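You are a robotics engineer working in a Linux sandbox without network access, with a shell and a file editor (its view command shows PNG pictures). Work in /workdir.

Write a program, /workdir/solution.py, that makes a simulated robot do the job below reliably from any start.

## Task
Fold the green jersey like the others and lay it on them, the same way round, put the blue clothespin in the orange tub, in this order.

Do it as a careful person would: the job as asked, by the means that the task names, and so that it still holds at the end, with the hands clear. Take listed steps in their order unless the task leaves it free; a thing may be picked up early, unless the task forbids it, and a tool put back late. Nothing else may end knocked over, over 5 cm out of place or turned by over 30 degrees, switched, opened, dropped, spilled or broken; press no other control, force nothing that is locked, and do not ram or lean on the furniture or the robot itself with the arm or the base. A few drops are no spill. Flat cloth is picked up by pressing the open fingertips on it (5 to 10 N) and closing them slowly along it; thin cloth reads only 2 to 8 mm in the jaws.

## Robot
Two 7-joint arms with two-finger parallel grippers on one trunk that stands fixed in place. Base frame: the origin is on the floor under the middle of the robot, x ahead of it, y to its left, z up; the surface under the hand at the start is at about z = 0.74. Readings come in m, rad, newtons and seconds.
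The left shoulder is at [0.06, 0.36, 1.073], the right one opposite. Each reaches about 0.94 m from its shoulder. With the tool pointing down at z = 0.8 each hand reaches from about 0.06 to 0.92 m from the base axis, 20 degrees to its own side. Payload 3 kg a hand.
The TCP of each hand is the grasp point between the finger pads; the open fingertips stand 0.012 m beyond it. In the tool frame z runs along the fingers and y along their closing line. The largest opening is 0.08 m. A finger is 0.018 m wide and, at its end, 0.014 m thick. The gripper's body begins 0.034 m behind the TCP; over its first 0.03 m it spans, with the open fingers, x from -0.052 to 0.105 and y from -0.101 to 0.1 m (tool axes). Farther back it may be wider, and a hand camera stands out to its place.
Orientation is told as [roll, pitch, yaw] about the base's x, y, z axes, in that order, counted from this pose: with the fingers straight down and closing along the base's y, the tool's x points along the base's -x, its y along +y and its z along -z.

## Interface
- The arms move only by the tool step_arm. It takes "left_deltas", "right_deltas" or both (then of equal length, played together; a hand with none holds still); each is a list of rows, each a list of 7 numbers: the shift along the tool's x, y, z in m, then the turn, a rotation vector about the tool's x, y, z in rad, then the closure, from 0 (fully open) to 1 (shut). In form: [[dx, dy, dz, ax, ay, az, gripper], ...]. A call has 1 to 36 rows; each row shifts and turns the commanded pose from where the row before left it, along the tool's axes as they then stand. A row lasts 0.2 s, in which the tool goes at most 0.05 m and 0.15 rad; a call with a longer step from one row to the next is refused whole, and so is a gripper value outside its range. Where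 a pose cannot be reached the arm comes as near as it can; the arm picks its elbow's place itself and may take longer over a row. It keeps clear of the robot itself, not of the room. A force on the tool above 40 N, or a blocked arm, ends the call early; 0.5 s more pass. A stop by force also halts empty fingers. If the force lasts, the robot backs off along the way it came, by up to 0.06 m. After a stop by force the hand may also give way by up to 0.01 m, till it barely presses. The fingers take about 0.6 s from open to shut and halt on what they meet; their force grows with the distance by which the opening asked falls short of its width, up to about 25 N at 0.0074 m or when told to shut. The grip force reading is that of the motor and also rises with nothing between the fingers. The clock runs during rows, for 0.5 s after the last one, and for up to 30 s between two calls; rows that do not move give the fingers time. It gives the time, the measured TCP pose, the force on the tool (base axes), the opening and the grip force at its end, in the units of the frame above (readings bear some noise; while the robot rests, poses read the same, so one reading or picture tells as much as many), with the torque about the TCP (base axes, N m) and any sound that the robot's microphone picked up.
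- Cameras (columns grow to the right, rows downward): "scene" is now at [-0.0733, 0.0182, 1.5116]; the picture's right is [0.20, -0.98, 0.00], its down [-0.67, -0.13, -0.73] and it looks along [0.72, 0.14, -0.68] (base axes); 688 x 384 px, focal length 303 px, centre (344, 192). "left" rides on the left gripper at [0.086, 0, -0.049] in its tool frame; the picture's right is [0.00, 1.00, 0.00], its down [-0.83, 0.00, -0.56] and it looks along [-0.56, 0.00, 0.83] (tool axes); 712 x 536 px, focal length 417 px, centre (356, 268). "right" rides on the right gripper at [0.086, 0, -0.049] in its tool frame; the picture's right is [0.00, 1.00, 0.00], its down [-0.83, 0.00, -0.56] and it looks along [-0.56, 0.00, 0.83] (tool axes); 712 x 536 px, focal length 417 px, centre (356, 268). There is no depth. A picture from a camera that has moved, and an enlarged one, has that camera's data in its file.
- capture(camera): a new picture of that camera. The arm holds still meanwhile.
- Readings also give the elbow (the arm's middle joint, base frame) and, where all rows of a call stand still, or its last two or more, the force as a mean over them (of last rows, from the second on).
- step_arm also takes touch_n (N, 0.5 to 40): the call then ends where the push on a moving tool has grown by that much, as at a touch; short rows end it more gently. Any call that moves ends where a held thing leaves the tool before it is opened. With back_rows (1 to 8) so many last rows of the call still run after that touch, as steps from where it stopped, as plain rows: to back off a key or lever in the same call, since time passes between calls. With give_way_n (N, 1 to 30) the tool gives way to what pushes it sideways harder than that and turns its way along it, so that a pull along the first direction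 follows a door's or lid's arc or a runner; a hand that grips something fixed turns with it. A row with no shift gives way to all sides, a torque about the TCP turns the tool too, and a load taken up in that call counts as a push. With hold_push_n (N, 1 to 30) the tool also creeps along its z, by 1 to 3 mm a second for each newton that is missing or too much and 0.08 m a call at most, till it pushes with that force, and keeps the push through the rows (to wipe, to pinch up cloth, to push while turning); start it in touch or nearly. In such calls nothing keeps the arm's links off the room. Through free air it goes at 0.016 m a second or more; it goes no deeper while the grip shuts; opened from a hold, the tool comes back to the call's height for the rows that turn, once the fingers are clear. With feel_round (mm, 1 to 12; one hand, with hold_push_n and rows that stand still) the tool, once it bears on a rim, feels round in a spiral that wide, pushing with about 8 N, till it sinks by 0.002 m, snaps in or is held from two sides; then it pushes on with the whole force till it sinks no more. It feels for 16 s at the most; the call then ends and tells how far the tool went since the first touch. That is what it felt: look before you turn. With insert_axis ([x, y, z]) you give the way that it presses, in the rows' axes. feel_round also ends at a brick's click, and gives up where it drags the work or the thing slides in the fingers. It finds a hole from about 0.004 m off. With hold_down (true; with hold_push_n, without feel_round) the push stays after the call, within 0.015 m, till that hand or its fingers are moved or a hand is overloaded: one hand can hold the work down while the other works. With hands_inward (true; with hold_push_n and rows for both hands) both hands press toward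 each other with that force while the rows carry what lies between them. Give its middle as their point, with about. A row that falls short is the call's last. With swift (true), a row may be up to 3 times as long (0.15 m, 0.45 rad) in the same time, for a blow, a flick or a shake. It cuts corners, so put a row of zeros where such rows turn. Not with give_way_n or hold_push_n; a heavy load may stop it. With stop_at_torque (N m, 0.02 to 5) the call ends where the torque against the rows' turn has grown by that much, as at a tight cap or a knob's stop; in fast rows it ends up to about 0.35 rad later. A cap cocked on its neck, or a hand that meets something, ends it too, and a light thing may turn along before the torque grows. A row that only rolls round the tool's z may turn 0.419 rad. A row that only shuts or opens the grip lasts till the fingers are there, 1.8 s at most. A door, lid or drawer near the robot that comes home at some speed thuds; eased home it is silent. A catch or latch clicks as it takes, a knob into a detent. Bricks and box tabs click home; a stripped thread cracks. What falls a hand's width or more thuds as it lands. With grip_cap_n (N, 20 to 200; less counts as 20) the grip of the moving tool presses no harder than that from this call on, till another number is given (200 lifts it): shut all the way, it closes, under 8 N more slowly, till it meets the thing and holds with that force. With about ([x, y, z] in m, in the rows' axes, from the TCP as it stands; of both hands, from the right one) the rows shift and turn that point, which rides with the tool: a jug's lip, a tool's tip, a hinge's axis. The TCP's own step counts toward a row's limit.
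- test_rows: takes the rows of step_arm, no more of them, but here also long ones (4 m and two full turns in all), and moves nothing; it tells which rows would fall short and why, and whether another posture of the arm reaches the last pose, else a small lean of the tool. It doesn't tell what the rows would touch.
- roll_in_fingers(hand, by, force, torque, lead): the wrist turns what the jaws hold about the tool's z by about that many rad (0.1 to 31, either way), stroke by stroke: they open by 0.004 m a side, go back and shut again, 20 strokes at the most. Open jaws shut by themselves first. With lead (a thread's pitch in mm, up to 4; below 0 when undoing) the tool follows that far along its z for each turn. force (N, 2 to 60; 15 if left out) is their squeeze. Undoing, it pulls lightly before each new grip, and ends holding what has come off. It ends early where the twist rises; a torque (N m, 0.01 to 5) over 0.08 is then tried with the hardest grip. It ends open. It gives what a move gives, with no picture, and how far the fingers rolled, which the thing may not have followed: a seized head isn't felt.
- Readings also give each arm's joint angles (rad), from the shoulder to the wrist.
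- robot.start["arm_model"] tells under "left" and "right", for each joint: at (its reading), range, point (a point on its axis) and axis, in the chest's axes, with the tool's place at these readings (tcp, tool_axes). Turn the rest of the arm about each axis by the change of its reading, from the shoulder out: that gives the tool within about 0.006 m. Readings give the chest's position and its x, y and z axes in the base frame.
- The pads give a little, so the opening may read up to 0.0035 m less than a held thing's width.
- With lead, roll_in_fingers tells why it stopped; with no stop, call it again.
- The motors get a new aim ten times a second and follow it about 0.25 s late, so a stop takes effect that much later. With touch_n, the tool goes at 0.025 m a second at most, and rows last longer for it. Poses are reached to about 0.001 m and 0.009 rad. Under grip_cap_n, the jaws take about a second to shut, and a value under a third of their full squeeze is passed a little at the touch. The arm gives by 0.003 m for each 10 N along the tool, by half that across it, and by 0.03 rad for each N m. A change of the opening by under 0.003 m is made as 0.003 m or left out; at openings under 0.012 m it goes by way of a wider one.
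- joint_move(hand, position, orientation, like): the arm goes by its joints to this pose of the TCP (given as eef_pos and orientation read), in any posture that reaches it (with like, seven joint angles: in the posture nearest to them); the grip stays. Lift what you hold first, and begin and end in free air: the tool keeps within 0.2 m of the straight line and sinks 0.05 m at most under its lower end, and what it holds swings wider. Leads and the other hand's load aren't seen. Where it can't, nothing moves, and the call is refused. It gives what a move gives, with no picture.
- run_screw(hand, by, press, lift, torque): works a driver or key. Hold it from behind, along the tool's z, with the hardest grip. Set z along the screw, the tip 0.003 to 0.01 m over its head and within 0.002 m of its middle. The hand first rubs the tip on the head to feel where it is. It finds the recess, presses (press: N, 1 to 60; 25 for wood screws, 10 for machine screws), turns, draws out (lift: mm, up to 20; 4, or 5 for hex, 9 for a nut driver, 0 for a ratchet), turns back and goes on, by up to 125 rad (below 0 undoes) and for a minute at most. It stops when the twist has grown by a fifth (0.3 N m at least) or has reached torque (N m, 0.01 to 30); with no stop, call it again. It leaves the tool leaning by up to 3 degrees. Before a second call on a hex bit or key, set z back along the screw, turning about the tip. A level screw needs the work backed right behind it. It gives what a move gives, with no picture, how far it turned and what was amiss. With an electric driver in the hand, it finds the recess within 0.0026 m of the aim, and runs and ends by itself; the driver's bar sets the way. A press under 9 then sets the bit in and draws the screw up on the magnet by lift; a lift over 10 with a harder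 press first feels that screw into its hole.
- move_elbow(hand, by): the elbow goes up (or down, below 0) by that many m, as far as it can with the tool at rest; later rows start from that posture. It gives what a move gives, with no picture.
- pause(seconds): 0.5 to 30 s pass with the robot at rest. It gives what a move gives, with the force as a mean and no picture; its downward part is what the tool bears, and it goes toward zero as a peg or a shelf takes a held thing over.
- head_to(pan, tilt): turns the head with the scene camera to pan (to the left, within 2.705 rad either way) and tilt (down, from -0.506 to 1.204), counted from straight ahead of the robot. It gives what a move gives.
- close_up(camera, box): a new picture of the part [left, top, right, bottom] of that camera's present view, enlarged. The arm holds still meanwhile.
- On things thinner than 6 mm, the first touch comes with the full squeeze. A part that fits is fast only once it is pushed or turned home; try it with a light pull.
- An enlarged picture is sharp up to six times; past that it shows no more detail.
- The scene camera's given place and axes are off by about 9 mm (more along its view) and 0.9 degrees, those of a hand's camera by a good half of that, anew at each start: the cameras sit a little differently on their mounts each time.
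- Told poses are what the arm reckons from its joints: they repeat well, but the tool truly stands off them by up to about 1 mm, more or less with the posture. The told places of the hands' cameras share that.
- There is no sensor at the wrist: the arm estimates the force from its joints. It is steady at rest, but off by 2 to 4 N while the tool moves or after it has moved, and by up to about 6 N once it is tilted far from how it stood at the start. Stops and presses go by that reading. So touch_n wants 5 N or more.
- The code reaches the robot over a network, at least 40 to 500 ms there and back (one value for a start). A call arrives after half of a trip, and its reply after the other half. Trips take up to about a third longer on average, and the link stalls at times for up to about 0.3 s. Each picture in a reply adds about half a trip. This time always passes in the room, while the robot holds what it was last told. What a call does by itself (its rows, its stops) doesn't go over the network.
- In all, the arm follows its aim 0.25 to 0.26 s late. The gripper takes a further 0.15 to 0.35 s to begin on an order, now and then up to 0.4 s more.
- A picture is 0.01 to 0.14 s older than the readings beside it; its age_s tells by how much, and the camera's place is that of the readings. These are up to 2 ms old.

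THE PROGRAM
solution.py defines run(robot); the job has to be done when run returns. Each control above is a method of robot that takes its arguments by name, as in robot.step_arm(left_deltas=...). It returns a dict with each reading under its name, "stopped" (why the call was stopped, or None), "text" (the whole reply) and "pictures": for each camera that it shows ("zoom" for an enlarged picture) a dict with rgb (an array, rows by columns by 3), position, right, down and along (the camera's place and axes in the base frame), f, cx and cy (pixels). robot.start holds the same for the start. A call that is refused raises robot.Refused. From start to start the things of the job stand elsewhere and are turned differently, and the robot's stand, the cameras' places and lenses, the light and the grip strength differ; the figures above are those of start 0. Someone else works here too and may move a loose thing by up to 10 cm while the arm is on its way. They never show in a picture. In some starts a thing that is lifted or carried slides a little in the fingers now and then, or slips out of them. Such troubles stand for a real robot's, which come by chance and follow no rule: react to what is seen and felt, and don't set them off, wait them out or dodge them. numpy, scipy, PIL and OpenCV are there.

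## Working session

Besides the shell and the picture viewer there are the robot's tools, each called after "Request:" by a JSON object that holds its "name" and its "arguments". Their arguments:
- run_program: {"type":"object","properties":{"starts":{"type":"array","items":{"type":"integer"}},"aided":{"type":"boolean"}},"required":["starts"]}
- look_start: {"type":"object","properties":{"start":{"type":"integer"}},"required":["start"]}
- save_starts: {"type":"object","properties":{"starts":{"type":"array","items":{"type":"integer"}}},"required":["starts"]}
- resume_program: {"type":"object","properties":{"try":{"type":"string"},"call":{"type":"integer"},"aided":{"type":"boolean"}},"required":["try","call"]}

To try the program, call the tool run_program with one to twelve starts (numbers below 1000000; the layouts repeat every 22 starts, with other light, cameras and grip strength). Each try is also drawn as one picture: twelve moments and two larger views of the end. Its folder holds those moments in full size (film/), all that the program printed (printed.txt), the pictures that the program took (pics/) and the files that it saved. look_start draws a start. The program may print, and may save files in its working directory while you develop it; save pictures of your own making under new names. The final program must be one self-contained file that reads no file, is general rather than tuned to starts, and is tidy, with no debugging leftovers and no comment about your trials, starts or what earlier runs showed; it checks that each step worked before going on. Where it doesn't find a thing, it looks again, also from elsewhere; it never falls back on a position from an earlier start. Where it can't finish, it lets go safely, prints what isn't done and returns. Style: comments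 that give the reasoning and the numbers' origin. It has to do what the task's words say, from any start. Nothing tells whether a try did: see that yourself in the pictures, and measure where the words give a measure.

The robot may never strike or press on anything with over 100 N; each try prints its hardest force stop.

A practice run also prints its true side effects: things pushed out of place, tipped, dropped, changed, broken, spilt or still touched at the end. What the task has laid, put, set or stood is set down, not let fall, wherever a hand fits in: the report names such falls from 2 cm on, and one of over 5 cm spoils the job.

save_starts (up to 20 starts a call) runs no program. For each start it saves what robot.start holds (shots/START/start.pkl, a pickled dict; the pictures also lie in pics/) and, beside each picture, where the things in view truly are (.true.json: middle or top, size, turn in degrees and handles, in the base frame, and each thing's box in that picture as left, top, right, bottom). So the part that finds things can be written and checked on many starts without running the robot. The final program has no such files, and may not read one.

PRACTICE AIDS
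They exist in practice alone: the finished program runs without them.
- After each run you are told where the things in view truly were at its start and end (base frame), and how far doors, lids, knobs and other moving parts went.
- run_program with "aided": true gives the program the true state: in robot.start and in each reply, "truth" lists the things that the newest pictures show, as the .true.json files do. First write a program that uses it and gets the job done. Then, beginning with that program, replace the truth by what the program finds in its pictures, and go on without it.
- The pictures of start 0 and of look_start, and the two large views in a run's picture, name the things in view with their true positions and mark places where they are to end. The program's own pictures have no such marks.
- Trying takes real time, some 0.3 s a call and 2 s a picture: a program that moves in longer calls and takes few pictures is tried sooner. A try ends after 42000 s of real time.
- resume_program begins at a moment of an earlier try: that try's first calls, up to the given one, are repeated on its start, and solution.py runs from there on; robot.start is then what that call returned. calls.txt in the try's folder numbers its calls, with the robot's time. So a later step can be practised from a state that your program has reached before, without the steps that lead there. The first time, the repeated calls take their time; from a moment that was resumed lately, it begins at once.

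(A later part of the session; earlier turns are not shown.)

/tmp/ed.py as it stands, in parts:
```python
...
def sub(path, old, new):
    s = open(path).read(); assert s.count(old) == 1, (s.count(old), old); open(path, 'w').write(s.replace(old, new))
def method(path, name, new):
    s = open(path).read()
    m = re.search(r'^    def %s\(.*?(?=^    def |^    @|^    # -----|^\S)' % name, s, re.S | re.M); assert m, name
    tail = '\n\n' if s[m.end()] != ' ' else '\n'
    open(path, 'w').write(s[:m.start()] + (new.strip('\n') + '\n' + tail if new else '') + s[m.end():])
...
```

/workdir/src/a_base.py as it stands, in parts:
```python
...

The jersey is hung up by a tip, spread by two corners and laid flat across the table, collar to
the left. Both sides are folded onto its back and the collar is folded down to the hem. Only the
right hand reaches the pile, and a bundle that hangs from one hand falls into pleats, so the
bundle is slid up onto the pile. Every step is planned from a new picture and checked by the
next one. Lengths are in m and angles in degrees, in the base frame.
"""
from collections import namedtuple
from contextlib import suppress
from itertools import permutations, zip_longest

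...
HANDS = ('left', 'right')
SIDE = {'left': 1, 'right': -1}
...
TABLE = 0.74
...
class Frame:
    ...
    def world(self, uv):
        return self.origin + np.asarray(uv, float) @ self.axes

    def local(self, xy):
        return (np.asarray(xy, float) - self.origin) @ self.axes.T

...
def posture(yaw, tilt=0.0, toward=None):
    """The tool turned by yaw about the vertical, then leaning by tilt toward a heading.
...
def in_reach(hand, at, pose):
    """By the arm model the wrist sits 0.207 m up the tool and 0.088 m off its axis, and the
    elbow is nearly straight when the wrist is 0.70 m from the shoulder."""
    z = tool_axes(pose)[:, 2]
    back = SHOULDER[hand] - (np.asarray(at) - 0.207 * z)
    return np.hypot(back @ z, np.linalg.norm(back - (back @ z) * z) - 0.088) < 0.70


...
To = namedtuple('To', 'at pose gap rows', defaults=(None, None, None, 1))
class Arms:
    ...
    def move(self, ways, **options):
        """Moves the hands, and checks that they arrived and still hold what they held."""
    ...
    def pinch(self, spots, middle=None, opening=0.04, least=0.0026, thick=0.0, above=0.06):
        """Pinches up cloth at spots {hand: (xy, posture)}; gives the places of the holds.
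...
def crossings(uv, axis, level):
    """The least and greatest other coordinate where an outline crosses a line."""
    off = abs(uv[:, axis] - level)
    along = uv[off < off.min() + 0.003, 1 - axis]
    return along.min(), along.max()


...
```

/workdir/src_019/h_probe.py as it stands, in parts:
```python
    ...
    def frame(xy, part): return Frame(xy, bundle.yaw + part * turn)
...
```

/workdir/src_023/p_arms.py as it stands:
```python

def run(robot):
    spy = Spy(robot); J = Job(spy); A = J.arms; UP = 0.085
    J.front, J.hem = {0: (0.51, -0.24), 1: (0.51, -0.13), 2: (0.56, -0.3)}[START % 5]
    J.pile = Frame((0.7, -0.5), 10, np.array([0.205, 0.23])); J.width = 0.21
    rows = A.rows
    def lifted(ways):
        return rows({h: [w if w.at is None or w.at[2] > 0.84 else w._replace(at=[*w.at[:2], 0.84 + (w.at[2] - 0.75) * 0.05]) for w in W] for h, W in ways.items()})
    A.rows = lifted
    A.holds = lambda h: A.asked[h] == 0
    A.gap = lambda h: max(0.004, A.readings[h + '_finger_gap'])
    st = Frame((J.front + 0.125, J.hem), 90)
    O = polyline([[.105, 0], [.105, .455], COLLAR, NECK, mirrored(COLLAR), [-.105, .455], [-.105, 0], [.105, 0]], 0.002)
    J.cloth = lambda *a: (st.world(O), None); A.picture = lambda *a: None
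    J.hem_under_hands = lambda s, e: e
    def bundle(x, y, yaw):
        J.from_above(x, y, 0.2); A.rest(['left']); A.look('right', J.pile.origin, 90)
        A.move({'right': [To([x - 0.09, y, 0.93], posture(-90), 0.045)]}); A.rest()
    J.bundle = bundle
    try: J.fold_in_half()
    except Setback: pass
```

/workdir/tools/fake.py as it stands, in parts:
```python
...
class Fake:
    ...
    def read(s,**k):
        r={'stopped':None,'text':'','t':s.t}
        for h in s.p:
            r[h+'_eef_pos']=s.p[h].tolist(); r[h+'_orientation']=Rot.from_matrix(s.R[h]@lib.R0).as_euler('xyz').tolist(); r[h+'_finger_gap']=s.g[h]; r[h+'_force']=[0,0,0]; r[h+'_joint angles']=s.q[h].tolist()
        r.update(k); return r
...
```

```bash
cd /workdir; sed -n 470,940p src/b_job.py
```

```text
        ways = self.sweep(slack, ACROSS, [(0.72, 1.14, 1)])
        near = self.front - 0.05
        rest = self.sweep(ys, ACROSS, [(0.72, 1.14, 2), (near + 0.36, 1.07, 4),
                                       (near + 0.16, 0.86, 7), (near, 0.80, 5)])
        self.arms.move(ways)
        self.arms.move(rest)
        # The left hand puts its end well onto the table, or its weight would draw the rest off.
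        end = [self.front + 0.12, ys['left'] - 0.04]
        self.arms.move({'left': [To([self.front + 0.02, ys['left'] - 0.02, 0.82], rows=2),
                                 To([*end, 0.785], rows=3), To(gap=0.03), To([*end, 0.86], rows=2),
                                 To([0.69, middle + 0.24, 1.05], posture(-90), OPEN)]})
        outline = self.cloth([self.arms.picture('left')])[0]
        guesses = []
        for yaw in (20, 45, 70):
            turn = Frame((0, 0), yaw)
            cuff = outline[np.argmax(outline @ turn.world((0.9, 0.44)))]
            guesses.append(Frame(cuff - turn.world(CUFF_TOP), yaw))
        shape = polyline([CUFF_LOW, CUFF_TOP, SEAM, COLLAR, NECK, mirrored(COLLAR)])
        jersey, share = match(shape, outline, guesses, self.front)
        corner = self.arms.at('right')[:2]
        require(share > 0.7 and distance(jersey.world(HEM_CORNER), corner) < 0.15,
                'the shoulder was not found')
        for aim in jersey.world(np.linspace(SHOULDER_HOLD, COLLAR, 9)[:-2]):   # as far out as it can
            spot = outline[np.argmin(distance(outline, aim))] - 0.018 * heading(jersey.yaw)
            pose = gripping('left', [*spot, TABLE + 0.011], jersey.yaw, 90)
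            if pose is not None:
                break
        require(pose is not None, 'the shoulder is out of reach')
        pose[0] = wrap(pose[0], -130, 180)      # with the camera away from the other hand
        self.arms.pinch({'left': (spot, pose)}, jersey.origin)
        # The hand turns along with the jersey, so that the cloth is not twisted in its hold.
        self.hold_up({'left': np.clip(pose[0] + 90 - jersey.yaw, -125, -90), 'right': 90}, spot)

    def hold_up(self, yaws, spot):
        ys = {'left': self.hem + 0.40, 'right': self.hem + 0.015}
        ways = self.sweep(ys, yaws, [(self.front - 0.04, 1.2, 6), (self.front - 0.04, 1.2, 2)])
        ways['left'][0] = ways['left'][0]._replace(at=np.add(ways['left'][0].at, [0, -0.04, 0]))
        over = [0.62, ys['left'] - 0.085, 1.0]
        self.arms.move({
            'left': [To([*spot, 0.83], rows=2), To(over, reaching('left', over, yaws['left']))]
                    + ways['left'],
            'right': [To(), To([0.58, ys['right'] - 0.01, 1.0], posture(90))] + ways['right']})
        self.lay_away(ys, yaws, max(0.845, self.front + 0.31))

    def flat_jersey(self):
        """The frame of the jersey (origin in the middle of the hem) lying flat, print up."""
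        for _ in range(4):
            outline, white = self.from_above(0.69)
            shape = polyline([SEAM, COLLAR, NECK] + [mirrored(p) for p in
                             (COLLAR, SEAM, CUFF_TOP, CUFF_LOW, ARMPIT, HEM_CORNER)]
                             + [HEM_CORNER, ARMPIT])
            guess = Frame((outline[:, 0].max() - 0.18, outline[:, 1].min()), 90)
            jersey, share = match(shape, outline, [guess], self.front)
            if share < 0.6:
                break
            if not self.arms.camera_errors:
                self.align_cameras()
                continue
            uv = jersey.local(outline)
            if share > 0.72 and len(white) > 500:
                return jersey, uv
            # Print down, or not smooth: turn it over by its near side.
            u = max(crossings(uv, 1, 0.03)[0] + 0.02, self.front + 0.036 - jersey.origin[0])
            self.turn_over(jersey, uv, {'left': max(u, -0.155), 'right': u},
                           max(0.845, self.front + 0.31))
        raise Setback('the jersey did not come to lie flat')

    # ------------------------------------------------------------------------ folding

    def turn_over(self, jersey, uv, u, far):
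        """Pinches both ends of a lengthwise line, lifts, and lays the jersey down turned over. The
        strip on the near side of that line hangs down behind and ends folded on top."""
        low, high = crossings(uv, 0, u['right'])[0], crossings(uv, 0, u['left'])[1]
        require(high - low > 0.35, 'the jersey does not lie spread out')
        spots = {'left': jersey.world((u['left'], high - 0.022)),
                 'right': jersey.world((u['right'], low + 0.021))}
        spots = self.arms.pinch({hand: (spots[hand], posture(ACROSS[hand] + jersey.yaw - 90))
                                 for hand in HANDS}, jersey.world((u['right'], 0.24)))
        ys = {'right': self.hem + 0.02, 'left': self.hem + 0.02 + distance(*spots.values())}
        ways = self.sweep(ys, ACROSS, [(self.front - 0.01, 1.0, 5), (self.front - 0.04, 1.16, 4)])
        self.arms.move({hand: [To([*(spots[hand] - [0.02, 0]), 0.83], rows=3)] + ways[hand]
                        for hand in HANDS})
        self.lay_away(ys, ACROSS, far)

    def fold_far_side(self):
        jersey, uv = self.flat_jersey()
        # The crease is measured from the collar and from the near side, which lies smoothest. It
        # forms 0.01 m inside the left hand's hold.
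        hem = crossings(uv, 1, 0.03)[0] + HEM_CORNER[0] - self.width / 2
        collar = collar_offset(uv, 0.015) + 0.015
        u = {'left': collar - 0.01 - self.width / 2, 'right': np.clip(hem, -0.125, -0.075)}
        self.turn_over(jersey, uv, u, max(0.86, self.front + 0.32))

    def folded_length(self, outline, sides):
        """A frame along one or both long edges of a lengthwise fold, with its origin on the hem;
        and the outline in that frame."""
        rough = Frame((outline[:, 0].mean(), outline[:, 1].min()), 90)
        slope, offset = np.mean([edge_line(rough.local(outline), side, 0.05, 0.41)
                                 for side in sides], axis=0)
        frame = Frame(rough.world((offset, 0)), 90 - np.degrees(slope))
        uv = frame.local(outline)
        left, right = crossings(uv, 1, 0.08)
        hem = np.median([crossings(uv, 0, u)[0] for u in np.linspace(left, right, 13)[2:-2]])
        frame.origin = frame.world((0, hem))
        return frame, frame.local(outline)

    def fold_near_side(self):
        crease, uv = self.folded_length(self.from_above(0.69)[0], [1])
        flaws = [collar_offset(uv, -self.width / 2), uv[:, 1].max() - FLAT_LENGTH,
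                 crossings(uv, 1, 0.04)[0] + self.width / 2 + HEM_CORNER[0]]
        require(np.abs(flaws).max() < 0.03, 'the first side fold is crooked')
        # The second crease mirrors the first about the collar, as far as the width allows.
        self.width -= np.clip(2 * flaws[0], -0.012, 0.006)
        corner = uv[np.argmin(uv.sum(axis=1))]
        u = max(uv[:, 0].min() + 0.022, self.front + 0.028 - crease.world((0, 0.33))[0])
        sleeve = np.array([u, np.mean(crossings(uv[uv[:, 1] > 0.2], 0, u))])
        holds = {'left': sleeve, 'right': corner + [0.014, 0.018]}
        spots = {hand: (crease.world(holds[hand]), posture(ACROSS[hand] + crease.yaw - 90))
                 for hand in HANDS}
        spots = self.arms.pinch(spots, crease.world((0, 0.3)))
        # Closing from 0.04 m, the jaws gather half of that from the jersey's side.
        holds = {hand: crease.local(spots[hand]) + [0.02, 0] for hand in HANDS}
        # The jersey is drawn toward the robot first, so that both hands can reach its far side;
        # and to the right, if the pile allows it and the right hand would not reach the collar.
        x = self.front + 0.012 + self.width
        beside = polyline(self.pile.corners()[[0, 1, 2, 3, 0]])
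        free = np.max(beside[beside[:, 0] < x + 0.03, 1], initial=-1) + 0.025
        drawn = Frame((x, min(crease.origin[1], max(free, -0.15))), 90)
        ways = {}
        for hand, (u, v) in holds.items():
            radius = -self.width - u
            way = [To([*crease.world((u - 0.03, v)), 0.77], rows=2),
                   To([*drawn.world((u, v)), 0.772], posture(ACROSS[hand]), rows=6)]
            for turn in np.radians([40, 75, 105, 135]):
                place = drawn.world((-self.width - radius * np.cos(turn), v))
                way.append(To([*place, 0.757 + max(0.025, 0.8 * radius * np.sin(turn))], rows=2))
            # The bend takes up a little cloth, and the sleeve ends on top of the other one.
            short, z = (0.004, 0.772) if hand == 'left' else (0.008, 0.765)
            ways[hand] = way + [To([*drawn.world((radius - self.width - short, v)), z], rows=2)]
        self.arms.move(ways)
        cuff = self.arms.at('left')[:2]
        self.arms.release(HANDS, onward=(0.035, 0))
        self.arms.wipe('left', cuff - [0.055, 0], cuff + [0.05, 0], TABLE + 0.029, opening=0.01)

    def strip(self):
        """The frame of the jersey folded lengthwise, and its outline in that frame."""
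        outline = self.from_above(self.front + 0.13, TABLE + 0.008)[0]
        strip, uv = self.folded_length(outline, [-1, 1])
        flaws = [np.ptp(crossings(uv, 1, v)) - self.width for v in (0.03, 0.24, 0.42)]
        flaws += [collar_offset(uv, 0), uv[:, 1].max() - FLAT_LENGTH]
        require(np.abs(flaws).max() < 0.03, 'the second side fold is crooked')
        return strip, uv

    def take_shoulders(self, strip, uv):
        """Pinches both corners of the collar end. The hands are close together here: the right
        one comes in low from the robot's side and always stays under the left arm."""
        near, far = crossings(uv, 1, 0.41)
        spots = {hand: strip.world((u, crossings(uv, 0, u)[1] - 0.018))
                 for hand, u in (('left', far - 0.019), ('right', near + 0.019))}
        for toward in strip.yaw - 90 + np.arange(15, 50, 5):
            poses = {'left': posture(strip.yaw - 270), 'right': posture(toward + 180, 36, toward)}
            if in_reach('right', [*spots['right'], TABLE + 0.012], poses['right']):
                break
        x, y = spots['right']
        self.arms.move({'left': [To([*spots['left'], 0.98], poses['left'], 0.04)],
                        'right': [To([x, -0.15, 0.93], posture(175), 0.04)]})
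        self.arms.move({'right': [To([x - 0.01, y - 0.15, 0.80], posture(180, 30, -10)),
                                  To([x, y, 0.782], poses['right'])]})
        for again in range(3):      # a corner that slips out at the first lift is taken anew
            grips = {hand: (spots[hand] - 0.008 * again * strip.axes[1], poses[hand])
                     for hand in HANDS if not self.arms.holds(hand)}
            spots.update(self.arms.pinch(grips, strip.world((0, 0.3)), least=0.0018, thick=0.001,
                                         above=0.025))
            with suppress(Setback):
                self.arms.move({hand: [To([*spots[hand] - 0.008 * strip.axes[1], 0.82], rows=4)]
                                for hand in HANDS})
                return {hand: strip.local(spots[hand]) for hand in HANDS}, poses
            self.arms.move({hand: [To([*spots[hand], 0.775], rows=3)] for hand in HANDS})
            if all(map(self.arms.holds, HANDS)):
                break
        raise Setback('the shoulders could not be lifted')

    def fold_in_half(self):
        strip, uv = self.strip()
        holds, poses = self.take_shoulders(strip, uv)
        held, length = np.mean([v for _, v in holds.values()]), uv[:, 1].max()

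        def through(path, aside=0.0):
            ways = {hand: [] for hand in HANDS}
            for v, z, rows in path:
                for hand, (u, own) in holds.items():
                    at = [*strip.world((u + aside, v + own - held)), z]
                    pose = posture(strip.yaw + 90, 36 + 6 * (z > 0.9), -10)
                    if hand == 'left':
                        pose = reaching(hand, at, poses[hand][0])
                    elif v > held - 0.05:
                        pose = poses[hand]
                    ways[hand].append(To(at, pose, rows=rows))
            self.arms.move(ways)

        # Lifting the collar end by 0.2 m draws the hem 0.1 m after it. It is drawn on till the
        # left hand reaches its far corner with little lean: to y = -0.10, and farther if the table
        # stands farther off than 0.51 m.
        pull = max(0.0, self.front - 0.61 - strip.origin[1] - 0.10)
        hem = 0.10 + pull
        through([(held, 0.95, 5), (held + pull, 0.95, 1 + int(pull / 0.025)),
                 (hem + length / 2, 0.935, 5), (hem + 0.15, 0.905, 4)])
        aside, hem = self.hem_under_hands(strip, hem)
        aside -= np.mean([u for u, _ in holds.values()])
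        end = hem + length - held + 0.012
        through([(end + 0.05, 0.85, 4), (end + 0.012, 0.80, 3), (end, 0.775, 3)], aside)
        # The right hand leaves first, for the left one has to lean over its place as it wipes.
        wipe = -0.055 * heading(strip.yaw)
        self.arms.release(['right'], onward=wipe, above=0.008)
        at = self.arms.at('right')
        self.arms.move({'right': [To(at + [-0.035, -0.025, 0.008]),
                                  To(at + [-0.04, -0.11, 0.04], posture(175, 22, -40))]})
        self.arms.release(['left'], onward=wipe, pose=reaching(
            'left', self.arms.at('left') + [*wipe, 0], poses['left'][0]))
        x, y = strip.world((aside, hem + length / 4))
        self.arms.move({'right': [To([x - 0.03, y - 0.3, 1.0], posture(150))],
                        'left': [To([self.arms.at('left')[0], y + 0.05, 0.98])]})
        self.arms.rest(['left'])
        return Frame((x, y), strip.yaw - 180)

    def hem_under_hands(self, strip, expected):
        """The middle of the hem, which wanders sideways as it is drawn along."""
        mask = footprint(self.arms.picture('right'), 'green', TABLE + 0.006)
        uv = strip.local(places(mask))
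        uv = uv[(abs(uv[:, 0]) < 0.15) & (abs(uv[:, 1] - expected) < 0.08)]
        require(len(uv) > 200, 'the hem is not under the hands')
        hem = np.median([crossings(uv, 0, u)[0] for u in np.linspace(-0.06, 0.05, 11)])
        edges = np.median([crossings(uv, 1, hem + v) for v in (0.015, 0.025, 0.035)], axis=0)
        return edges.mean(), hem

    # ------------------------------------------------------------------------ onto the pile

    def folded(self, guess, z):
        """The rectangle of the folded jersey, with v toward its collar; and its outline."""
        outline = self.cloth([self.side_view(guess)], z)[0]
        return squared(outline, guess.yaw), outline

    def check_fold(self, bundle, outline):
        """The task's measures; the picture's own error is about 0.003 m."""
        self.insist(abs(bundle.size - self.pile.size - LOOKS_LARGER).max() < 0.025,
                    'the jersey is not folded to the size of the others')
        self.insist(bundle.clearance(outline).max() < 0.018, 'a part of the jersey sticks out')
        self.insist(max(distance(outline, corner).min() for corner in bundle.corners()) < 0.042,
                    'the folded jersey is not square')

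    def insist(self, condition, complaint):
        """A flaw is a reason to begin again. In the last attempt it is only reported."""
        if self.attempt == ATTEMPTS and not condition:
            print(f'Not done neatly: {complaint}.')
        else:
            require(condition, complaint)

    def drag_pile(self, goal, top):
        """Slides the pile under the open fingertips. They grip it better than the table does,
        so with 15 N it follows them, turns included."""
        pile, turn = self.pile, np.clip(wrap(goal.yaw - self.pile.yaw), -70, 70)
        goal = Frame(goal.origin, pile.yaw + turn, pile.size)
        far = max(pile, goal, key=lambda end: distance(end.origin, SHOULDER['right'][:2]))
        toward = bearing('right', far.origin)
        beyond = distance(far.origin, SHOULDER['right'][:2]) - 0.77
        spot = far.origin - np.clip(beyond, 0, 0.06) * heading(toward)
        tilt = np.hypot(*reaching('right', [*spot, PILE_TOP], toward)[1:])
        way = []
        rows = 4 + int((distance(pile.origin, goal.origin) + 0.002 * abs(turn)) / 0.016)
        for part in (1 - np.cos(np.linspace(0, np.pi, rows))) / 2:      # no jerk at either end
            frame = Frame(pile.origin + part * (goal.origin - pile.origin), pile.yaw + part * turn)
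            way.append((frame.world(far.local(spot)),
                        posture(wrap(frame.yaw - far.yaw) + toward, tilt)))
        xy, pose = way[0]
        self.arms.move({'right': [To([*xy, top + 0.1], pose, OPEN),
                                  To([*xy, top + tip_depth(pose) + 0.015], rows=3),
                                  To([*xy, top + tip_depth(pose) + 0.006], rows=3)]})
        z = self.arms.press('right', 15)
        self.arms.move({'right': [To([*xy, z], pose) for xy, pose in way[1:]]})
        self.pile = goal
        self.arms.release(['right'], OPEN)

    def fetch_pile(self, bundle):
        """Brings the pile next to the bundle, and turns its collar end toward the left hand."""
        goal = Frame((self.front + 0.10, min(-0.25, bundle.corners()[:, 1].min() - 0.19)), 25)
        self.locate_pile()
        for _ in range(3):
            before = self.pile
            self.pile_home = self.pile_home or before
            self.drag_pile(goal, PILE_TOP)
            self.locate_pile()
            if distance(self.pile.origin, goal.origin) < 0.02 and abs(self.pile.yaw - goal.yaw) < 10:
                return
        raise Setback('the pile could not be drawn near')

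    def return_pile(self):
        """Slides the pile back. Where the green jersey hides it, that shows how far it came."""
        for _ in range(3 if self.pile_home else 0):
            home, pile = self.pile_home, self.pile
            if self.laid:
                # Under the soft jersey the pile lags by 4 % of the way and 12 % of the turn.
                self.drag_pile(Frame(home.origin + 0.04 * (home.origin - pile.origin),
                                     home.yaw + 0.12 * wrap(home.yaw - pile.yaw)), PILE_TOP + 0.021)
                seen = self.folded(Frame(home.origin, home.yaw + self.laid.yaw), PILE_TOP + 0.012)[0]
                turn = Frame((0, 0), seen.yaw - self.laid.yaw)
                self.pile = Frame(seen.origin - turn.world(self.laid.origin), turn.yaw, pile.size)
            else:
                self.drag_pile(home, PILE_TOP)
                self.locate_pile()
            # The task allows 0.05 m and 30 degrees, and every slide shifts the jersey a little.
            if distance(self.pile.origin, home.origin) < 0.035 and abs(wrap(self.pile.yaw - home.yaw)) < 20:
                self.pile_home = None
                break
        require(not self.pile_home, 'the pile did not go back to its place')

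    def take_bundle(self, bundle, uv):
        """Scoops up both corners of the collar end; held there, no flap can fall open. The outer
        fingers come down beyond the hem, or it would stay behind."""
        holds = {}
        for hand in HANDS:
            u = -SIDE[hand] * (bundle.size[0] / 2 - 0.024)
            holds[hand] = bundle.world((u, crossings(uv, 0, u)[1] - 0.027))
        # Where the left hand has to lean, it also turns, so that its wrist keeps off the right one.
        leaning = [posture(bundle.yaw - 90 - min(1.5 * tilt, 30), tilt,
                           bundle.yaw + 90 - min(1.5 * tilt, 30)) for tilt in range(0, 37, 3)]
        poses = {'right': posture(bundle.yaw + 90, 30),
                 'left': next((pose for pose in leaning if
                               in_reach('left', [*holds['left'], TABLE], pose)), leaning[-1])}
        x, y = holds['right']
        self.arms.move({'left': [To([*holds['left'], 0.98], poses['left'], 0.064)],
                        'right': [To([x, y - 0.25, 0.93], posture(0), 0.064)]})
        self.arms.move({'right': [To([x - 0.01, y - 0.1, 0.87], poses['right']), To([x, y, 0.82])]})
        self.arms.pinch({hand: (holds[hand], poses[hand]) for hand in HANDS},
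                        opening=0.064, least=0.005, thick=0.002, above=0.035)
        return {hand: bundle.local(holds[hand]) for hand in HANDS}, poses['left'][0]

    def lay_on_pile(self, bundle, outline):
        """Lifts the bundle till it hangs, swings it round, and lays it down crease first."""
        holds, left_yaw = self.take_bundle(bundle, bundle.local(outline))
        # The cloth hangs a little off the leaning jaws' middles, so the aim is set against that.
        pile = Frame(self.pile.world((-0.005, 0.006)), self.pile.yaw, self.pile.size)
        gaps = {hand: self.arms.gap(hand) for hand in HANDS}
        held, turn = np.mean([v for _, v in holds.values()]), wrap(pile.yaw - bundle.yaw)
        hang = bundle.size[1] / 2 + held - GATHERED

        def through(path):
            """Each step: the middle between the holds, the share of the turn, height and rows.
            The hands lean so that their wrists and forearms stay apart."""
            ways = {hand: [] for hand in HANDS}
            for xy, part, z, rows in path:
                frame = Frame(xy, bundle.yaw + part * turn)
                for hand in HANDS:
                    taut = 0.004 * SIDE[hand] * part    # or the collar would sag into pleats
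                    at = np.r_[frame.world(holds[hand] - [taut, held]), z]
                    pose = posture(frame.yaw + 90, 30)
                    if hand == 'left':      # with reach to spare for wiping out the tab
                        pose = reaching(hand, at + [*0.05 * frame.axes[1], 0],
                                        left_yaw + part * turn, 24 * part)
                    ways[hand].append(To(at, pose, rows=rows))
            self.arms.move(ways)

        top = PILE_TOP + hang + 0.035
        start, end = bundle.world((0, held - 0.03)), pile.world((0, -bundle.size[1] / 2))
        through([(bundle.world((0, held - 0.005)), 0, 0.80, 3),
                 (bundle.world((0, held - 0.018)), 0, 0.91, 4), (start, 0.25, top, 5)])
        require(all(self.arms.gap(hand) > 0.65 * gaps[hand] for hand in HANDS),
                'a part of the bundle slid out of the jaws')
        through([(start + part * (end - start), 0.25 + 0.75 * part, top, 4)
                 for part in (0.25, 0.5, 0.75, 1)])
        through([(pile.world((0, held - GATHERED - back)), 1, PILE_TOP + height, rows)
                 for back, height, rows in
                 [(hang, hang + 0.015, 3), (hang - 0.025, hang - 0.015, 3), (0.09, 0.115, 4),
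                  (0.04, 0.075, 3), (0.012, 0.045, 3), (0.0, 0.03, 2)]])
        self.arms.release(HANDS, 0.04, 0.05 * pile.axes[1])
        self.arms.rest(['left'])
        self.arms.wipe('right', pile.world((0, 0.005)), pile.world((0, pile.size[1] / 2 + 0.012)),
                       PILE_TOP + 0.039, posture(pile.yaw), OPEN)

    def check_on_pile(self):
        laid, outline = self.folded(self.pile, PILE_TOP + 0.012)
        self.check_fold(laid, outline)
        edges = self.pile.local(laid.world(np.array([[-1, 0], [1, 0], [0, -1], [0, 1]]) * laid.size / 2))
        off = abs(edges).max(axis=1) - np.repeat(self.pile.size + LOOKS_LARGER, 2) / 2
        self.insist(abs(off).max() < 0.025 and abs(wrap(laid.yaw - self.pile.yaw)) < 12,
                    'the folded jersey lies askew')
        self.laid = Frame(self.pile.local(laid.origin), wrap(laid.yaw - self.pile.yaw))

    def take_collar(self):
        """Pinches up the collar end of the folded jersey, on the pile or else on the table."""
        for folded, z in ((self.pile, PILE_TOP), (self.bundle, TABLE)):
            green = places(footprint(self.side_view(folded), 'green', z + 0.005))
            green = green[np.all(abs(folded.local(green)) < folded.size / 2 - 0.025, axis=1)]
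            if len(green) > 100:
                spot = green[np.argmin(distance(green, folded.world((0.05, 0.09))))]
                pose = reaching('right', [*spot, z], bearing('right', spot))
                self.arms.pinch({'right': (spot, pose)}, least=0.001, thick=z - TABLE + 0.003,
                                above=0.08)
                return

    def lay_aside(self):
        """After a setback, hangs the jersey from one hand and lays it out toward the left, clear
        of the front edge and the pile. The left hand then takes the tip that this hand held,
        which also mends a start with cuff and hem corner in the wrong hands."""
        holder = next(filter(self.arms.holds, HANDS), None)
        free = [hand for hand in HANDS if hand != holder]
        self.arms.move({hand: [To(gap=0.045)] for hand in free})
        self.arms.part()
        self.arms.rest(free)
        if self.bundle and not holder:
            self.take_collar()
        self.bundle = None
        for hand in filter(self.arms.holds, HANDS):
            beside = max(self.hem, *self.pile.corners()[:, 1]) + 0.08
            first = np.array([self.front + 0.15, max(beside, -0.08) if hand == 'left' else beside])
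            last = np.array([self.front + 0.12, min(self.hem + 0.42, 0.22)])
            x, y, z = self.arms.at(hand)
            way = [To([x, y, max(z, 0.95)], rows=4)]
            for xy, z in ((first, 1.33), ((first + last) / 2, 0.95), (last, 0.785)):
                way.append(To([*xy, z], reaching(hand, [*xy, z], ACROSS[hand]), rows=9))
            self.arms.move({hand: way})
            self.arms.release([hand])

    def fold_and_lay(self):
        for self.attempt in range(1, ATTEMPTS + 1):
            try:
                if self.attempt > 1:
                    self.return_pile()
                    self.locate_heap()
                self.width = FOLD_WIDTH
                self.spread()
                self.fold_far_side()
                self.fold_near_side()
                self.bundle, outline = self.folded(self.fold_in_half(), TABLE + 0.010)
                self.check_fold(self.bundle, outline)
                self.fetch_pile(self.bundle)
                self.lay_on_pile(self.bundle, outline)
                self.check_on_pile()
                self.heap = None
                return
            except self.troubles as trouble:
                print(f'Attempt {self.attempt} at the fold: {trouble}.')
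                try:
                    self.lay_aside()
                except self.troubles:
                    self.let_go()
        raise Setback('the jersey did not come out neat')


def run(robot):
    job = Job(robot)

    def done(name, step):
        try:
            step()
            return True
        except job.troubles as trouble:
            print(f'Not done: {name} ({trouble}).')
            job.let_go()
            return False

    folded = (done('find the things', job.survey) and done('make room', job.clear_table)
              and done('fold the jersey and lay it on the pile', job.fold_and_lay))
    done('put the pile back', job.return_pile)
    done('put the tub back', job.return_tub)
    if folded:
        done('put the clothespin in the tub', job.pin_into_tub)
    else:
        print('Not done: the jersey, and the clothespin, which comes after it.')
    done('clear the hands', job.arms.rest)
```

```bash
cd /workdir; cat src/p_arms.py src/p_dry.py src/c_dev.py src/g_dev.py src/i_force.py; cat tools/sum.sh; cat tools/ed.py
```

```text
UP = 0.07
def run(robot):
    spy = Spy(robot); J = Job(spy); A = J.arms
    rows, at = A.rows, A.at
    def lifted(ways):
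        A.at = at
        r, now = rows({h: [w if w.at is None else w._replace(at=np.add(w.at, [0, 0, UP])) for w in W] for h, W in ways.items()})
        A.at = low
        for g in now.values(): g[2] -= UP
        return r, now
    low = lambda h: at(h) - [0, 0, UP]
    A.rows, A.at = lifted, low
    A.holds = lambda h: A.asked[h] == 0
    A.gap = lambda h: max(0.006, A.readings[h + '_finger_gap'])
    jm = spy.joint_move
    spy.joint_move = lambda **k: jm(**dict(k, position=list(np.add(k['position'], [0, 0, UP]))))
    front, hem, width, wander, yaw = CASES[CASE[START]]
    log('CASE', front, hem, width, wander, yaw)
    J.front, J.hem, J.width, J.attempt = front, hem, width, 1
    J.pile = Frame((0.79, -0.6), -10, np.array([0.205, 0.23]))
    A.rest(); A.picture = lambda *a: None
    st = Frame((front + 0.012 + 0.103, hem), 90); w = width / 2
    O = polyline([[w, 0], [w, .46], COLLAR, NECK, mirrored(COLLAR), [-w, .46], [-w, 0], [w, 0]], 0.002)
    J.cloth = lambda *a: (st.world(O), None)
    J.hem_under_hands = lambda s, e: (wander, e)
    J.locate_pile = lambda: J.side_view(J.pile)
    A.press = lambda h, f: A.at(h)[2]
    for step in range(2):
        try:
            if step == 0:
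                y = max(hem + 0.1, front - 0.61) + 0.118
                b = Frame((st.origin[0] + wander * 0.7, y), -90 + yaw, np.array([width + 0.005, 0.235]))
                J.fold_in_half()
            else:
                J.side_view(b); J.fetch_pile(b)
                J.lay_on_pile(b, polyline([*b.corners(), b.corners()[0]], 0.002))
        except Setback:
            with suppress(Setback): A.move({h: [To(gap=0.04)] for h in HANDS}); A.part(); A.rest()
CASES = [(0.56, -0.24, 0.2, 0, 0), (0.56, -0.32, 0.2, 0.03, 0), (0.56, -0.32, 0.19, 0.03, -5), (0.57, -0.32, 0.2, 0.02, 5), (0.56, -0.32, 0.225, 0.03, 0), (0.56, -0.24, 0.19, -0.015, 0),
         (0.51, -0.24, 0.19, 0, 0), (0.51, -0.34, 0.19, 0.03, -5), (0.51, -0.12, 0.19, 0.03, 0), (0.51, -0.24, 0.225, 0.03, 5), (0.50, -0.24, 0.18, 0, 0), (0.56, -0.24, 0.18, 0.0, -8)]
CASE = {13 + 22 * i: i for i in range(12)}

def run(robot):
    spy = Spy(robot); J = Job(spy); A = J.arms; k = START // 22
    def long_rows(h, way):
        p, R, out = A.at(h), tool_axes(A.pose(h)), []
        for at, pose in way:
            R2 = tool_axes(pose); out.append(np.r_[R.T @ (np.array(at) - p), Rotation.from_matrix(R.T @ R2).as_rotvec(), 0.2].tolist()); p, R = np.array(at), R2
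        return out
    A.rest()
    xl, yl = [(0.775, -0.02), (0.795, -0.02), (0.74, -0.07)][k % 3]
    elbow = [0, 0, 0.15, -0.15][k // 3]
    twists = [(0, 45), (20, 70), (0, 30), (0, 30)][k // 3]
    A.move({'left': [To([xl - 0.03, yl + 0.02, 0.98], posture(-180))], 'right': [To([xl - 0.18, yl - 0.25, 0.93], posture(0))]})
    if elbow:
        with suppress(robot.Refused): A.readings = spy.move_elbow(hand='left', by=elbow)
    log('CASE', xl, yl, elbow, np.array(A.readings['left_elbow']))
    for twist in twists:
        L = next((p for p in [posture(-180 - twist, t, -twist) for t in range(0, 37, 3)] if in_reach('left', [xl, yl, TABLE], p)), None)
        if L is None: continue
        for name, R in (('30', posture(0, 30)), ('40', posture(0, 40)), ('30/+25', posture(25, 30)), ('40/+25', posture(25, 40)), ('30/-20', posture(-20, 30))):
            lo, hi, why = 0.10, 0.228, ''
            for _ in range(5):
                s = (lo + hi) / 2
                r = robot.test_rows(left_deltas=long_rows('left', [([xl, yl, 0.98], L), ([xl, yl, 0.98], L), ([xl, yl, 0.79], L), ([xl, yl, 0.755], L)]),
                                    right_deltas=long_rows('right', [([xl - s, yl - 0.1, 0.87], R), ([xl - s, yl, 0.82], R), ([xl - s, yl, 0.79], R), ([xl - s, yl, 0.755], R)]))
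                if 'short' in r['text'] and 'would' in r['text'] and 'row' in r['text'] and 'meet' in r['text']: lo, why = s, r['text']
                else: hi, ok = s, r['text']
            log('SEP', 'twist', twist, 'tilt', round(np.hypot(*L[1:])), 'right', name, 'min sep', round(hi, 3))
        log('TEXT', why[:300].replace('\n', ' '), '|||', ok[:200].replace('\n', ' '))


# ============================================================================ development only
import os, time, traceback, re
LOG = open('log.txt', 'w')
def log(*a):
    print(*[np.round(x, 3).tolist() if isinstance(x, (np.ndarray, float, np.floating)) else x for x in a], file=LOG, flush=True)
Frame.__repr__ = lambda s: f'F({s.origin[0]:.3f},{s.origin[1]:.3f} {s.yaw:.1f}' + ('' if s.size is None else f' {s.size[0]:.3f}x{s.size[1]:.3f}') + ')'
class Spy:
    def __init__(s, r): s.r, s.start, s.Refused, s.n, s.truth = r, r.start, r.Refused, 0, {}; s.note(r.start)
    def note(s, r):
        for t in r.get('truth') or []: s.truth[t['name']] = t
    def __getattr__(s, name):
        def call(**k):
            t = time.time(); s.n += 1; r = getattr(s.r, name)(**k); s.note(r)
            who = [f.name for f in traceback.extract_stack() if f.name not in ('call', 'move', 'run', '<module>', 'wrapped', 'picture', '<lambda>', '<listcomp>')][-2:]
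            msg = f'#{s.n} {"/".join(who)} {name if name != "step_arm" else ""} {k.get("camera", "")} real {time.time() - t:.0f} t {r.get("t")}'
            if name == 'step_arm':
                for h in HANDS:
                    if h + '_deltas' in k: msg += f' | {h[0]} n{len(k[h + "_deltas"])} {r[h + "_eef_pos"]} F{r[h + "_force"]} gap {r[h + "_finger_gap"]} q{np.round(r[h + "_joint angles"], 1).tolist()}'
                extra = [l[:230] for l in r['text'].split('\n') if l and not l.startswith(('t:', 'left_', 'right_', 'chest', 'head', 'left joints', 'right joints'))]
                if r['stopped'] or extra: msg += f' !! {r["stopped"]} {extra}'
            log(msg); return r
        return call
def spied(owner, name, show=lambda r: r):
    f = getattr(owner, name) if owner else globals()[name]
    def wrapped(*a, **k):
        r = f(*a, **k); log('  ', name, show(r)); return r
    setattr(owner, name, wrapped) if owner else globals().__setitem__(name, wrapped)
for n in ('find_pile', 'find_thing', 'match', 'squared'): spied(None, n)
spied(None, 'table_edge', lambda r: r and round(r, 3))
spied(Job, 'parking'); spied(Job, 'hem_under_hands', lambda r: np.array(r))
spied(Job, 'strip', lambda r: (r[0], [np.round(crossings(r[1], 1, v), 3).tolist() for v in (0.03, 0.24, 0.42)], round(r[1][:, 1].max(), 3)))
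_low = Job.lowest_corner
def _lowest(self, *a):
    r = _low(self, *a); J = self.robot.truth.get('green soccer jersey')
    log('   lowest', r[0], 'breadth', r[1], 'true', min(J['own_corners'], key=lambda c: c[2]) if J else None); return r
Job.lowest_corner = _lowest
_cloth = Job.cloth; COUNT = [0]
def _save(self, pictures, z=TABLE + 0.005):
    img = redraw(pictures[0], np.ascontiguousarray(pictures[0]['rgb']), z)
    if len(pictures) == 2:
        c = int((MAP_CORNER[1] - (pictures[0]['position'][1] + pictures[1]['position'][1]) / 2) / CELL)
        img[:, c:] = redraw(pictures[1], np.ascontiguousarray(pictures[1]['rgb']), z)[:, c:]
    who = [f.name for f in traceback.extract_stack() if f.name not in ('_save', 'from_above', 'wrapped')][-1]
    COUNT[0] += 1
    try: r = _cloth(self, pictures, z); y = (r[0][:, 1].min() + r[0][:, 1].max()) / 2
    except Setback: r = None; y = 0
    c = int(np.clip((MAP_CORNER[1] - y) / CELL - 150, 0, 700))
    cv2.imwrite(f'top{COUNT[0]:02d}_{who}.png', img[60:320, c:c + 300, ::-1])
    J = self.robot.truth.get('green soccer jersey')
    if J: log('   J', {k: J[k] for k in ('own_corners', 'neck', 'top_z', 'lies_open')})
    if r is None: raise Setback('the jersey is not where it should be')
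    return r
Job.cloth = _save
_init = Setback.__init__
def _said(self, *a): log('SETBACK', *a); Exception.__init__(self, *a)
Setback.__init__ = _said
START = int(re.findall(r'\d+', os.getcwd())[-1])
_run = run
def run(robot):
    spy = Spy(robot)
    try: _run(spy)
    except Exception: log(traceback.format_exc()); raise
    log('end', {k: (t.get('centre'), t.get('yaw')) for k, t in spy.truth.items() if 'centre' in t})

# ---- extra logs and pictures
_require = require
def require(ok, msg):
    if 'crooked' in msg:
        import sys
        log('FLAWS', msg, np.array(sys._getframe(1).f_locals['flaws']))
    _require(ok, msg)
def snap(self, xy=None):
    xy = (self.arms.at('right')[:2] + self.arms.at('left')[:2]) / 2 if xy is None else xy
    self.robot.head_to(pan=float(np.arctan2(xy[1], xy[0] + 0.07)), tilt=0.68)
    self.arms.picture('scene', [214, 102, 474, 272])
def truth(self, tag):
    T = getattr(self.robot, 'truth', {}); J = T.get('green soccer jersey', {})
    log('PILE', tag, self.pile, [(k[7:11], t['centre'], t['yaw'] + 90) for k, t in T.items() if 'folded' in k], 'green', J.get('centre'), J.get('size'), J.get('top_z'))
_folded = Job.folded
def _fold(self, guess, z):
    r = _folded(self, guess, z); laid, o = r
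    more = 'out', laid.clearance(o).max(), 'corner', max(distance(o, c).min() for c in laid.corners())
    if z > 0.77: log('LAID', self.pile.local(laid.origin), wrap(laid.yaw - self.pile.yaw), laid.size, self.pile.size, *more); truth(self, 'laid'); snap(self, self.pile.origin)
    else: log('BUNDLE', laid, self.pile.size, *more)
    return r
Job.folded = _fold

_catch = Job.catch_corner
def _caught(self, upper, lower):
    r = _catch(self, upper, lower); J = self.robot.truth.get('green soccer jersey', {})
    log('CATCH', lower, r, 'gap', self.arms.gap(lower) * 1000, 'hem corners from lower/upper', [np.round(min(distance(c, self.arms.at(h)) for c in J.get('own_corners', [[0, 0, 0]])[:4]), 2) for h in (lower, upper)]); return r
Job.catch_corner = _caught

FORCE = {10: 'check_fold', 18: 'lay_on_pile', 0: 'take_diagonal', 6: 'take_diagonal', 2: 'spread', 8: 'spread', 5: 'strip', 16: 'check_fold', 19: 'lay_on_pile'}.get(START % 22)
class Enough(BaseException): pass
if FORCE:
    _forced = getattr(Job, FORCE)
    def _force(self, *a):
        r = _forced(self, *a)
        if self.attempt == 1:
            if FORCE == 'lay_on_pile': self.folded(self.pile, PILE_TOP + 0.012)
            raise Setback('forced')
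        return r
    setattr(Job, FORCE, _force)
    if FORCE in ('check_fold', 'lay_on_pile', 'strip'):
        _flat = Job.flat_jersey
        def _stop(self):
            r = _flat(self)
            if self.attempt > 1: raise Enough()
            return r
        Job.flat_jersey = _stop
ATTEMPTS = 4
_run2 = run
def run(robot):
    with suppress(Enough): _run2(robot)
#!/bin/sh
for d in $(ls -d runs/$1_start* | sort -t t -k3 -n); do s=${d##*start}; echo "== $s L$((s%22)) $(cat $d/printed.txt | head -3 | cut -c1-200)"; grep -h "^PLAN\|^FLAWS\|^CATCH\|^BUNDLE\|SETBACK\|SOFT\|^LAID\|^PILE\|^TUG\|crease \|   hold\|!! [^N]\|out of reach\|Traceback\|Error" $d/log.txt | grep -v "force on the tool changed" | sed 's/F\[[^]]*\]//g; s/q\[[^]]*\]//g; s/ends \[[^]]*\]//; s/front [0-9.]*//' | cut -c1-${2:-230}; done
import re
def sub(path, old, new):
    s = open(path).read(); assert s.count(old) == 1, (s.count(old), old); open(path, 'w').write(s.replace(old, new))
def method(path, name, new):
    s = open(path).read()
    m = re.search(r'^    def %s\(.*?(?=^    def |^    @|^    # -----|^\S)' % name, s, re.S | re.M); assert m, name
    tail = '\n\n' if s[m.end()] != ' ' else '\n'
    open(path, 'w').write(s[:m.start()] + (new.strip('\n') + '\n' + tail if new else '') + s[m.end():])
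A, B = '/workdir/src/a_base.py', '/workdir/src/b_job.py'
```

```bash
cd /workdir; cat > /tmp/e1.py <<'EOF'
exec(open('/workdir/tools/ed.py').read())
method(B, 'take_bundle', '''
    def take_bundle(self, bundle, uv):
        """Scoops up both corners of the collar end; held there, no flap can fall open. The outer
        fingers come down beyond the hem, or it would stay behind."""
        holds = {}
        for hand in HANDS:
            u = -SIDE[hand] * (bundle.size[0] / 2 - 0.024)
            holds[hand] = bundle.world((u, crossings(uv, 0, u)[1] - 0.027))
        # Where the left hand has to lean, it also turns, and the right one leans as far as the
        # table's edge lets it; so their wrists stay apart.
        for tilt in range(0, 37, 3):
            toward = bundle.yaw + 90 - min(2 * tilt, 30)
            left = posture(toward - 180, tilt, toward)
            if in_reach('left', [*holds['left'], TABLE], left):
                break
        x, y = holds['right']
        steep = 38 if tilt > 3 and x < self.front + 0.075 else 30
        poses = {'left': left, 'right': posture(bundle.yaw + 90, steep)}
        self.arms.move({'left': [To([*holds['left'], 0.98], left, 0.064)],
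                        'right': [To([x, y - 0.25, 0.93], posture(0), 0.064)]})
        self.arms.move({'right': [To([x - 0.01, y - 0.1, 0.87], poses['right']), To([x, y, 0.82])]})
        self.arms.pinch({hand: (holds[hand], poses[hand]) for hand in HANDS},
                        opening=0.064, least=0.005, thick=0.002, above=0.035)
        return {hand: bundle.local(holds[hand]) for hand in HANDS}, left[0], steep
''')
sub(B, "holds, left_yaw = self.take_bundle(", "holds, left_yaw, steep = self.take_bundle(")
sub(B, "pose = posture(frame.yaw + 90, 30)\n", "pose = posture(frame.yaw + 90, steep + part * (30 - steep))\n")
sub(A, '''The jersey is hung up by a tip, spread by two corners and laid flat across the table, collar to
the left. Both sides are folded onto its back and the collar is folded down to the hem. Only the
right hand reaches the pile, and a bundle that hangs from one hand falls into pleats, so the
bundle is slid up onto the pile. Every step is planned from a new picture and checked by the
next one. Lengths are in m and angles in degrees, in the base frame.
''', '''The jersey is hung up by a tip, spread by two corners and laid flat across the table, collar to
the left. Both sides are folded onto its back and the collar is folded down to the hem. A bundle
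that hangs from one hand falls into pleats, and only the right hand reaches the pile; so the pile
is slid to where both hands can lay the bundle on it, and then slid back. Tub and clothespin are
set aside while they are in the way. Every step is planned from a new picture and checked by the
next one; a fold that is not neat is shaken out and done again.

Lengths are in m and angles in degrees, in the base frame.
''')
EOF
python3 /tmp/e1.py; echo 'ATTEMPTS = 3' > src/k_three.py; ./make.sh; python3 tools/fake.py 0 14 20 13 | grep -v parked | cut -c1-200 | head -20; cp -r src src_026; ./make.sh c_dev.py g_dev.py k_three.py
```

```text
1562 /workdir/solution.py
== 0 t 316 hem -0.098 front 0.509 ends [-0.59  0.69] pile [ 0.794 -0.264] 21 tub off 0.005 pin [-0.011 -0.002]
== 14 t 311 hem -0.240 front 0.558 ends [-0.84  0.43] pile [ 0.791 -0.615] -12 tub off 0.000 pin [-0.011  0.002]
== 20 t 335 hem -0.327 front 0.558 ends [-0.94  0.33] pile [ 0.794 -0.706] -19 tub off 0.001 pin [-0.011 -0.003]
== 13 t 365 hem -0.340 front 0.509 ends [-1.09  0.18] pile [ 0.848 -0.757] -37 tub off 0.005 pin [-0.011  0.002]
1657 /workdir/solution.py
```

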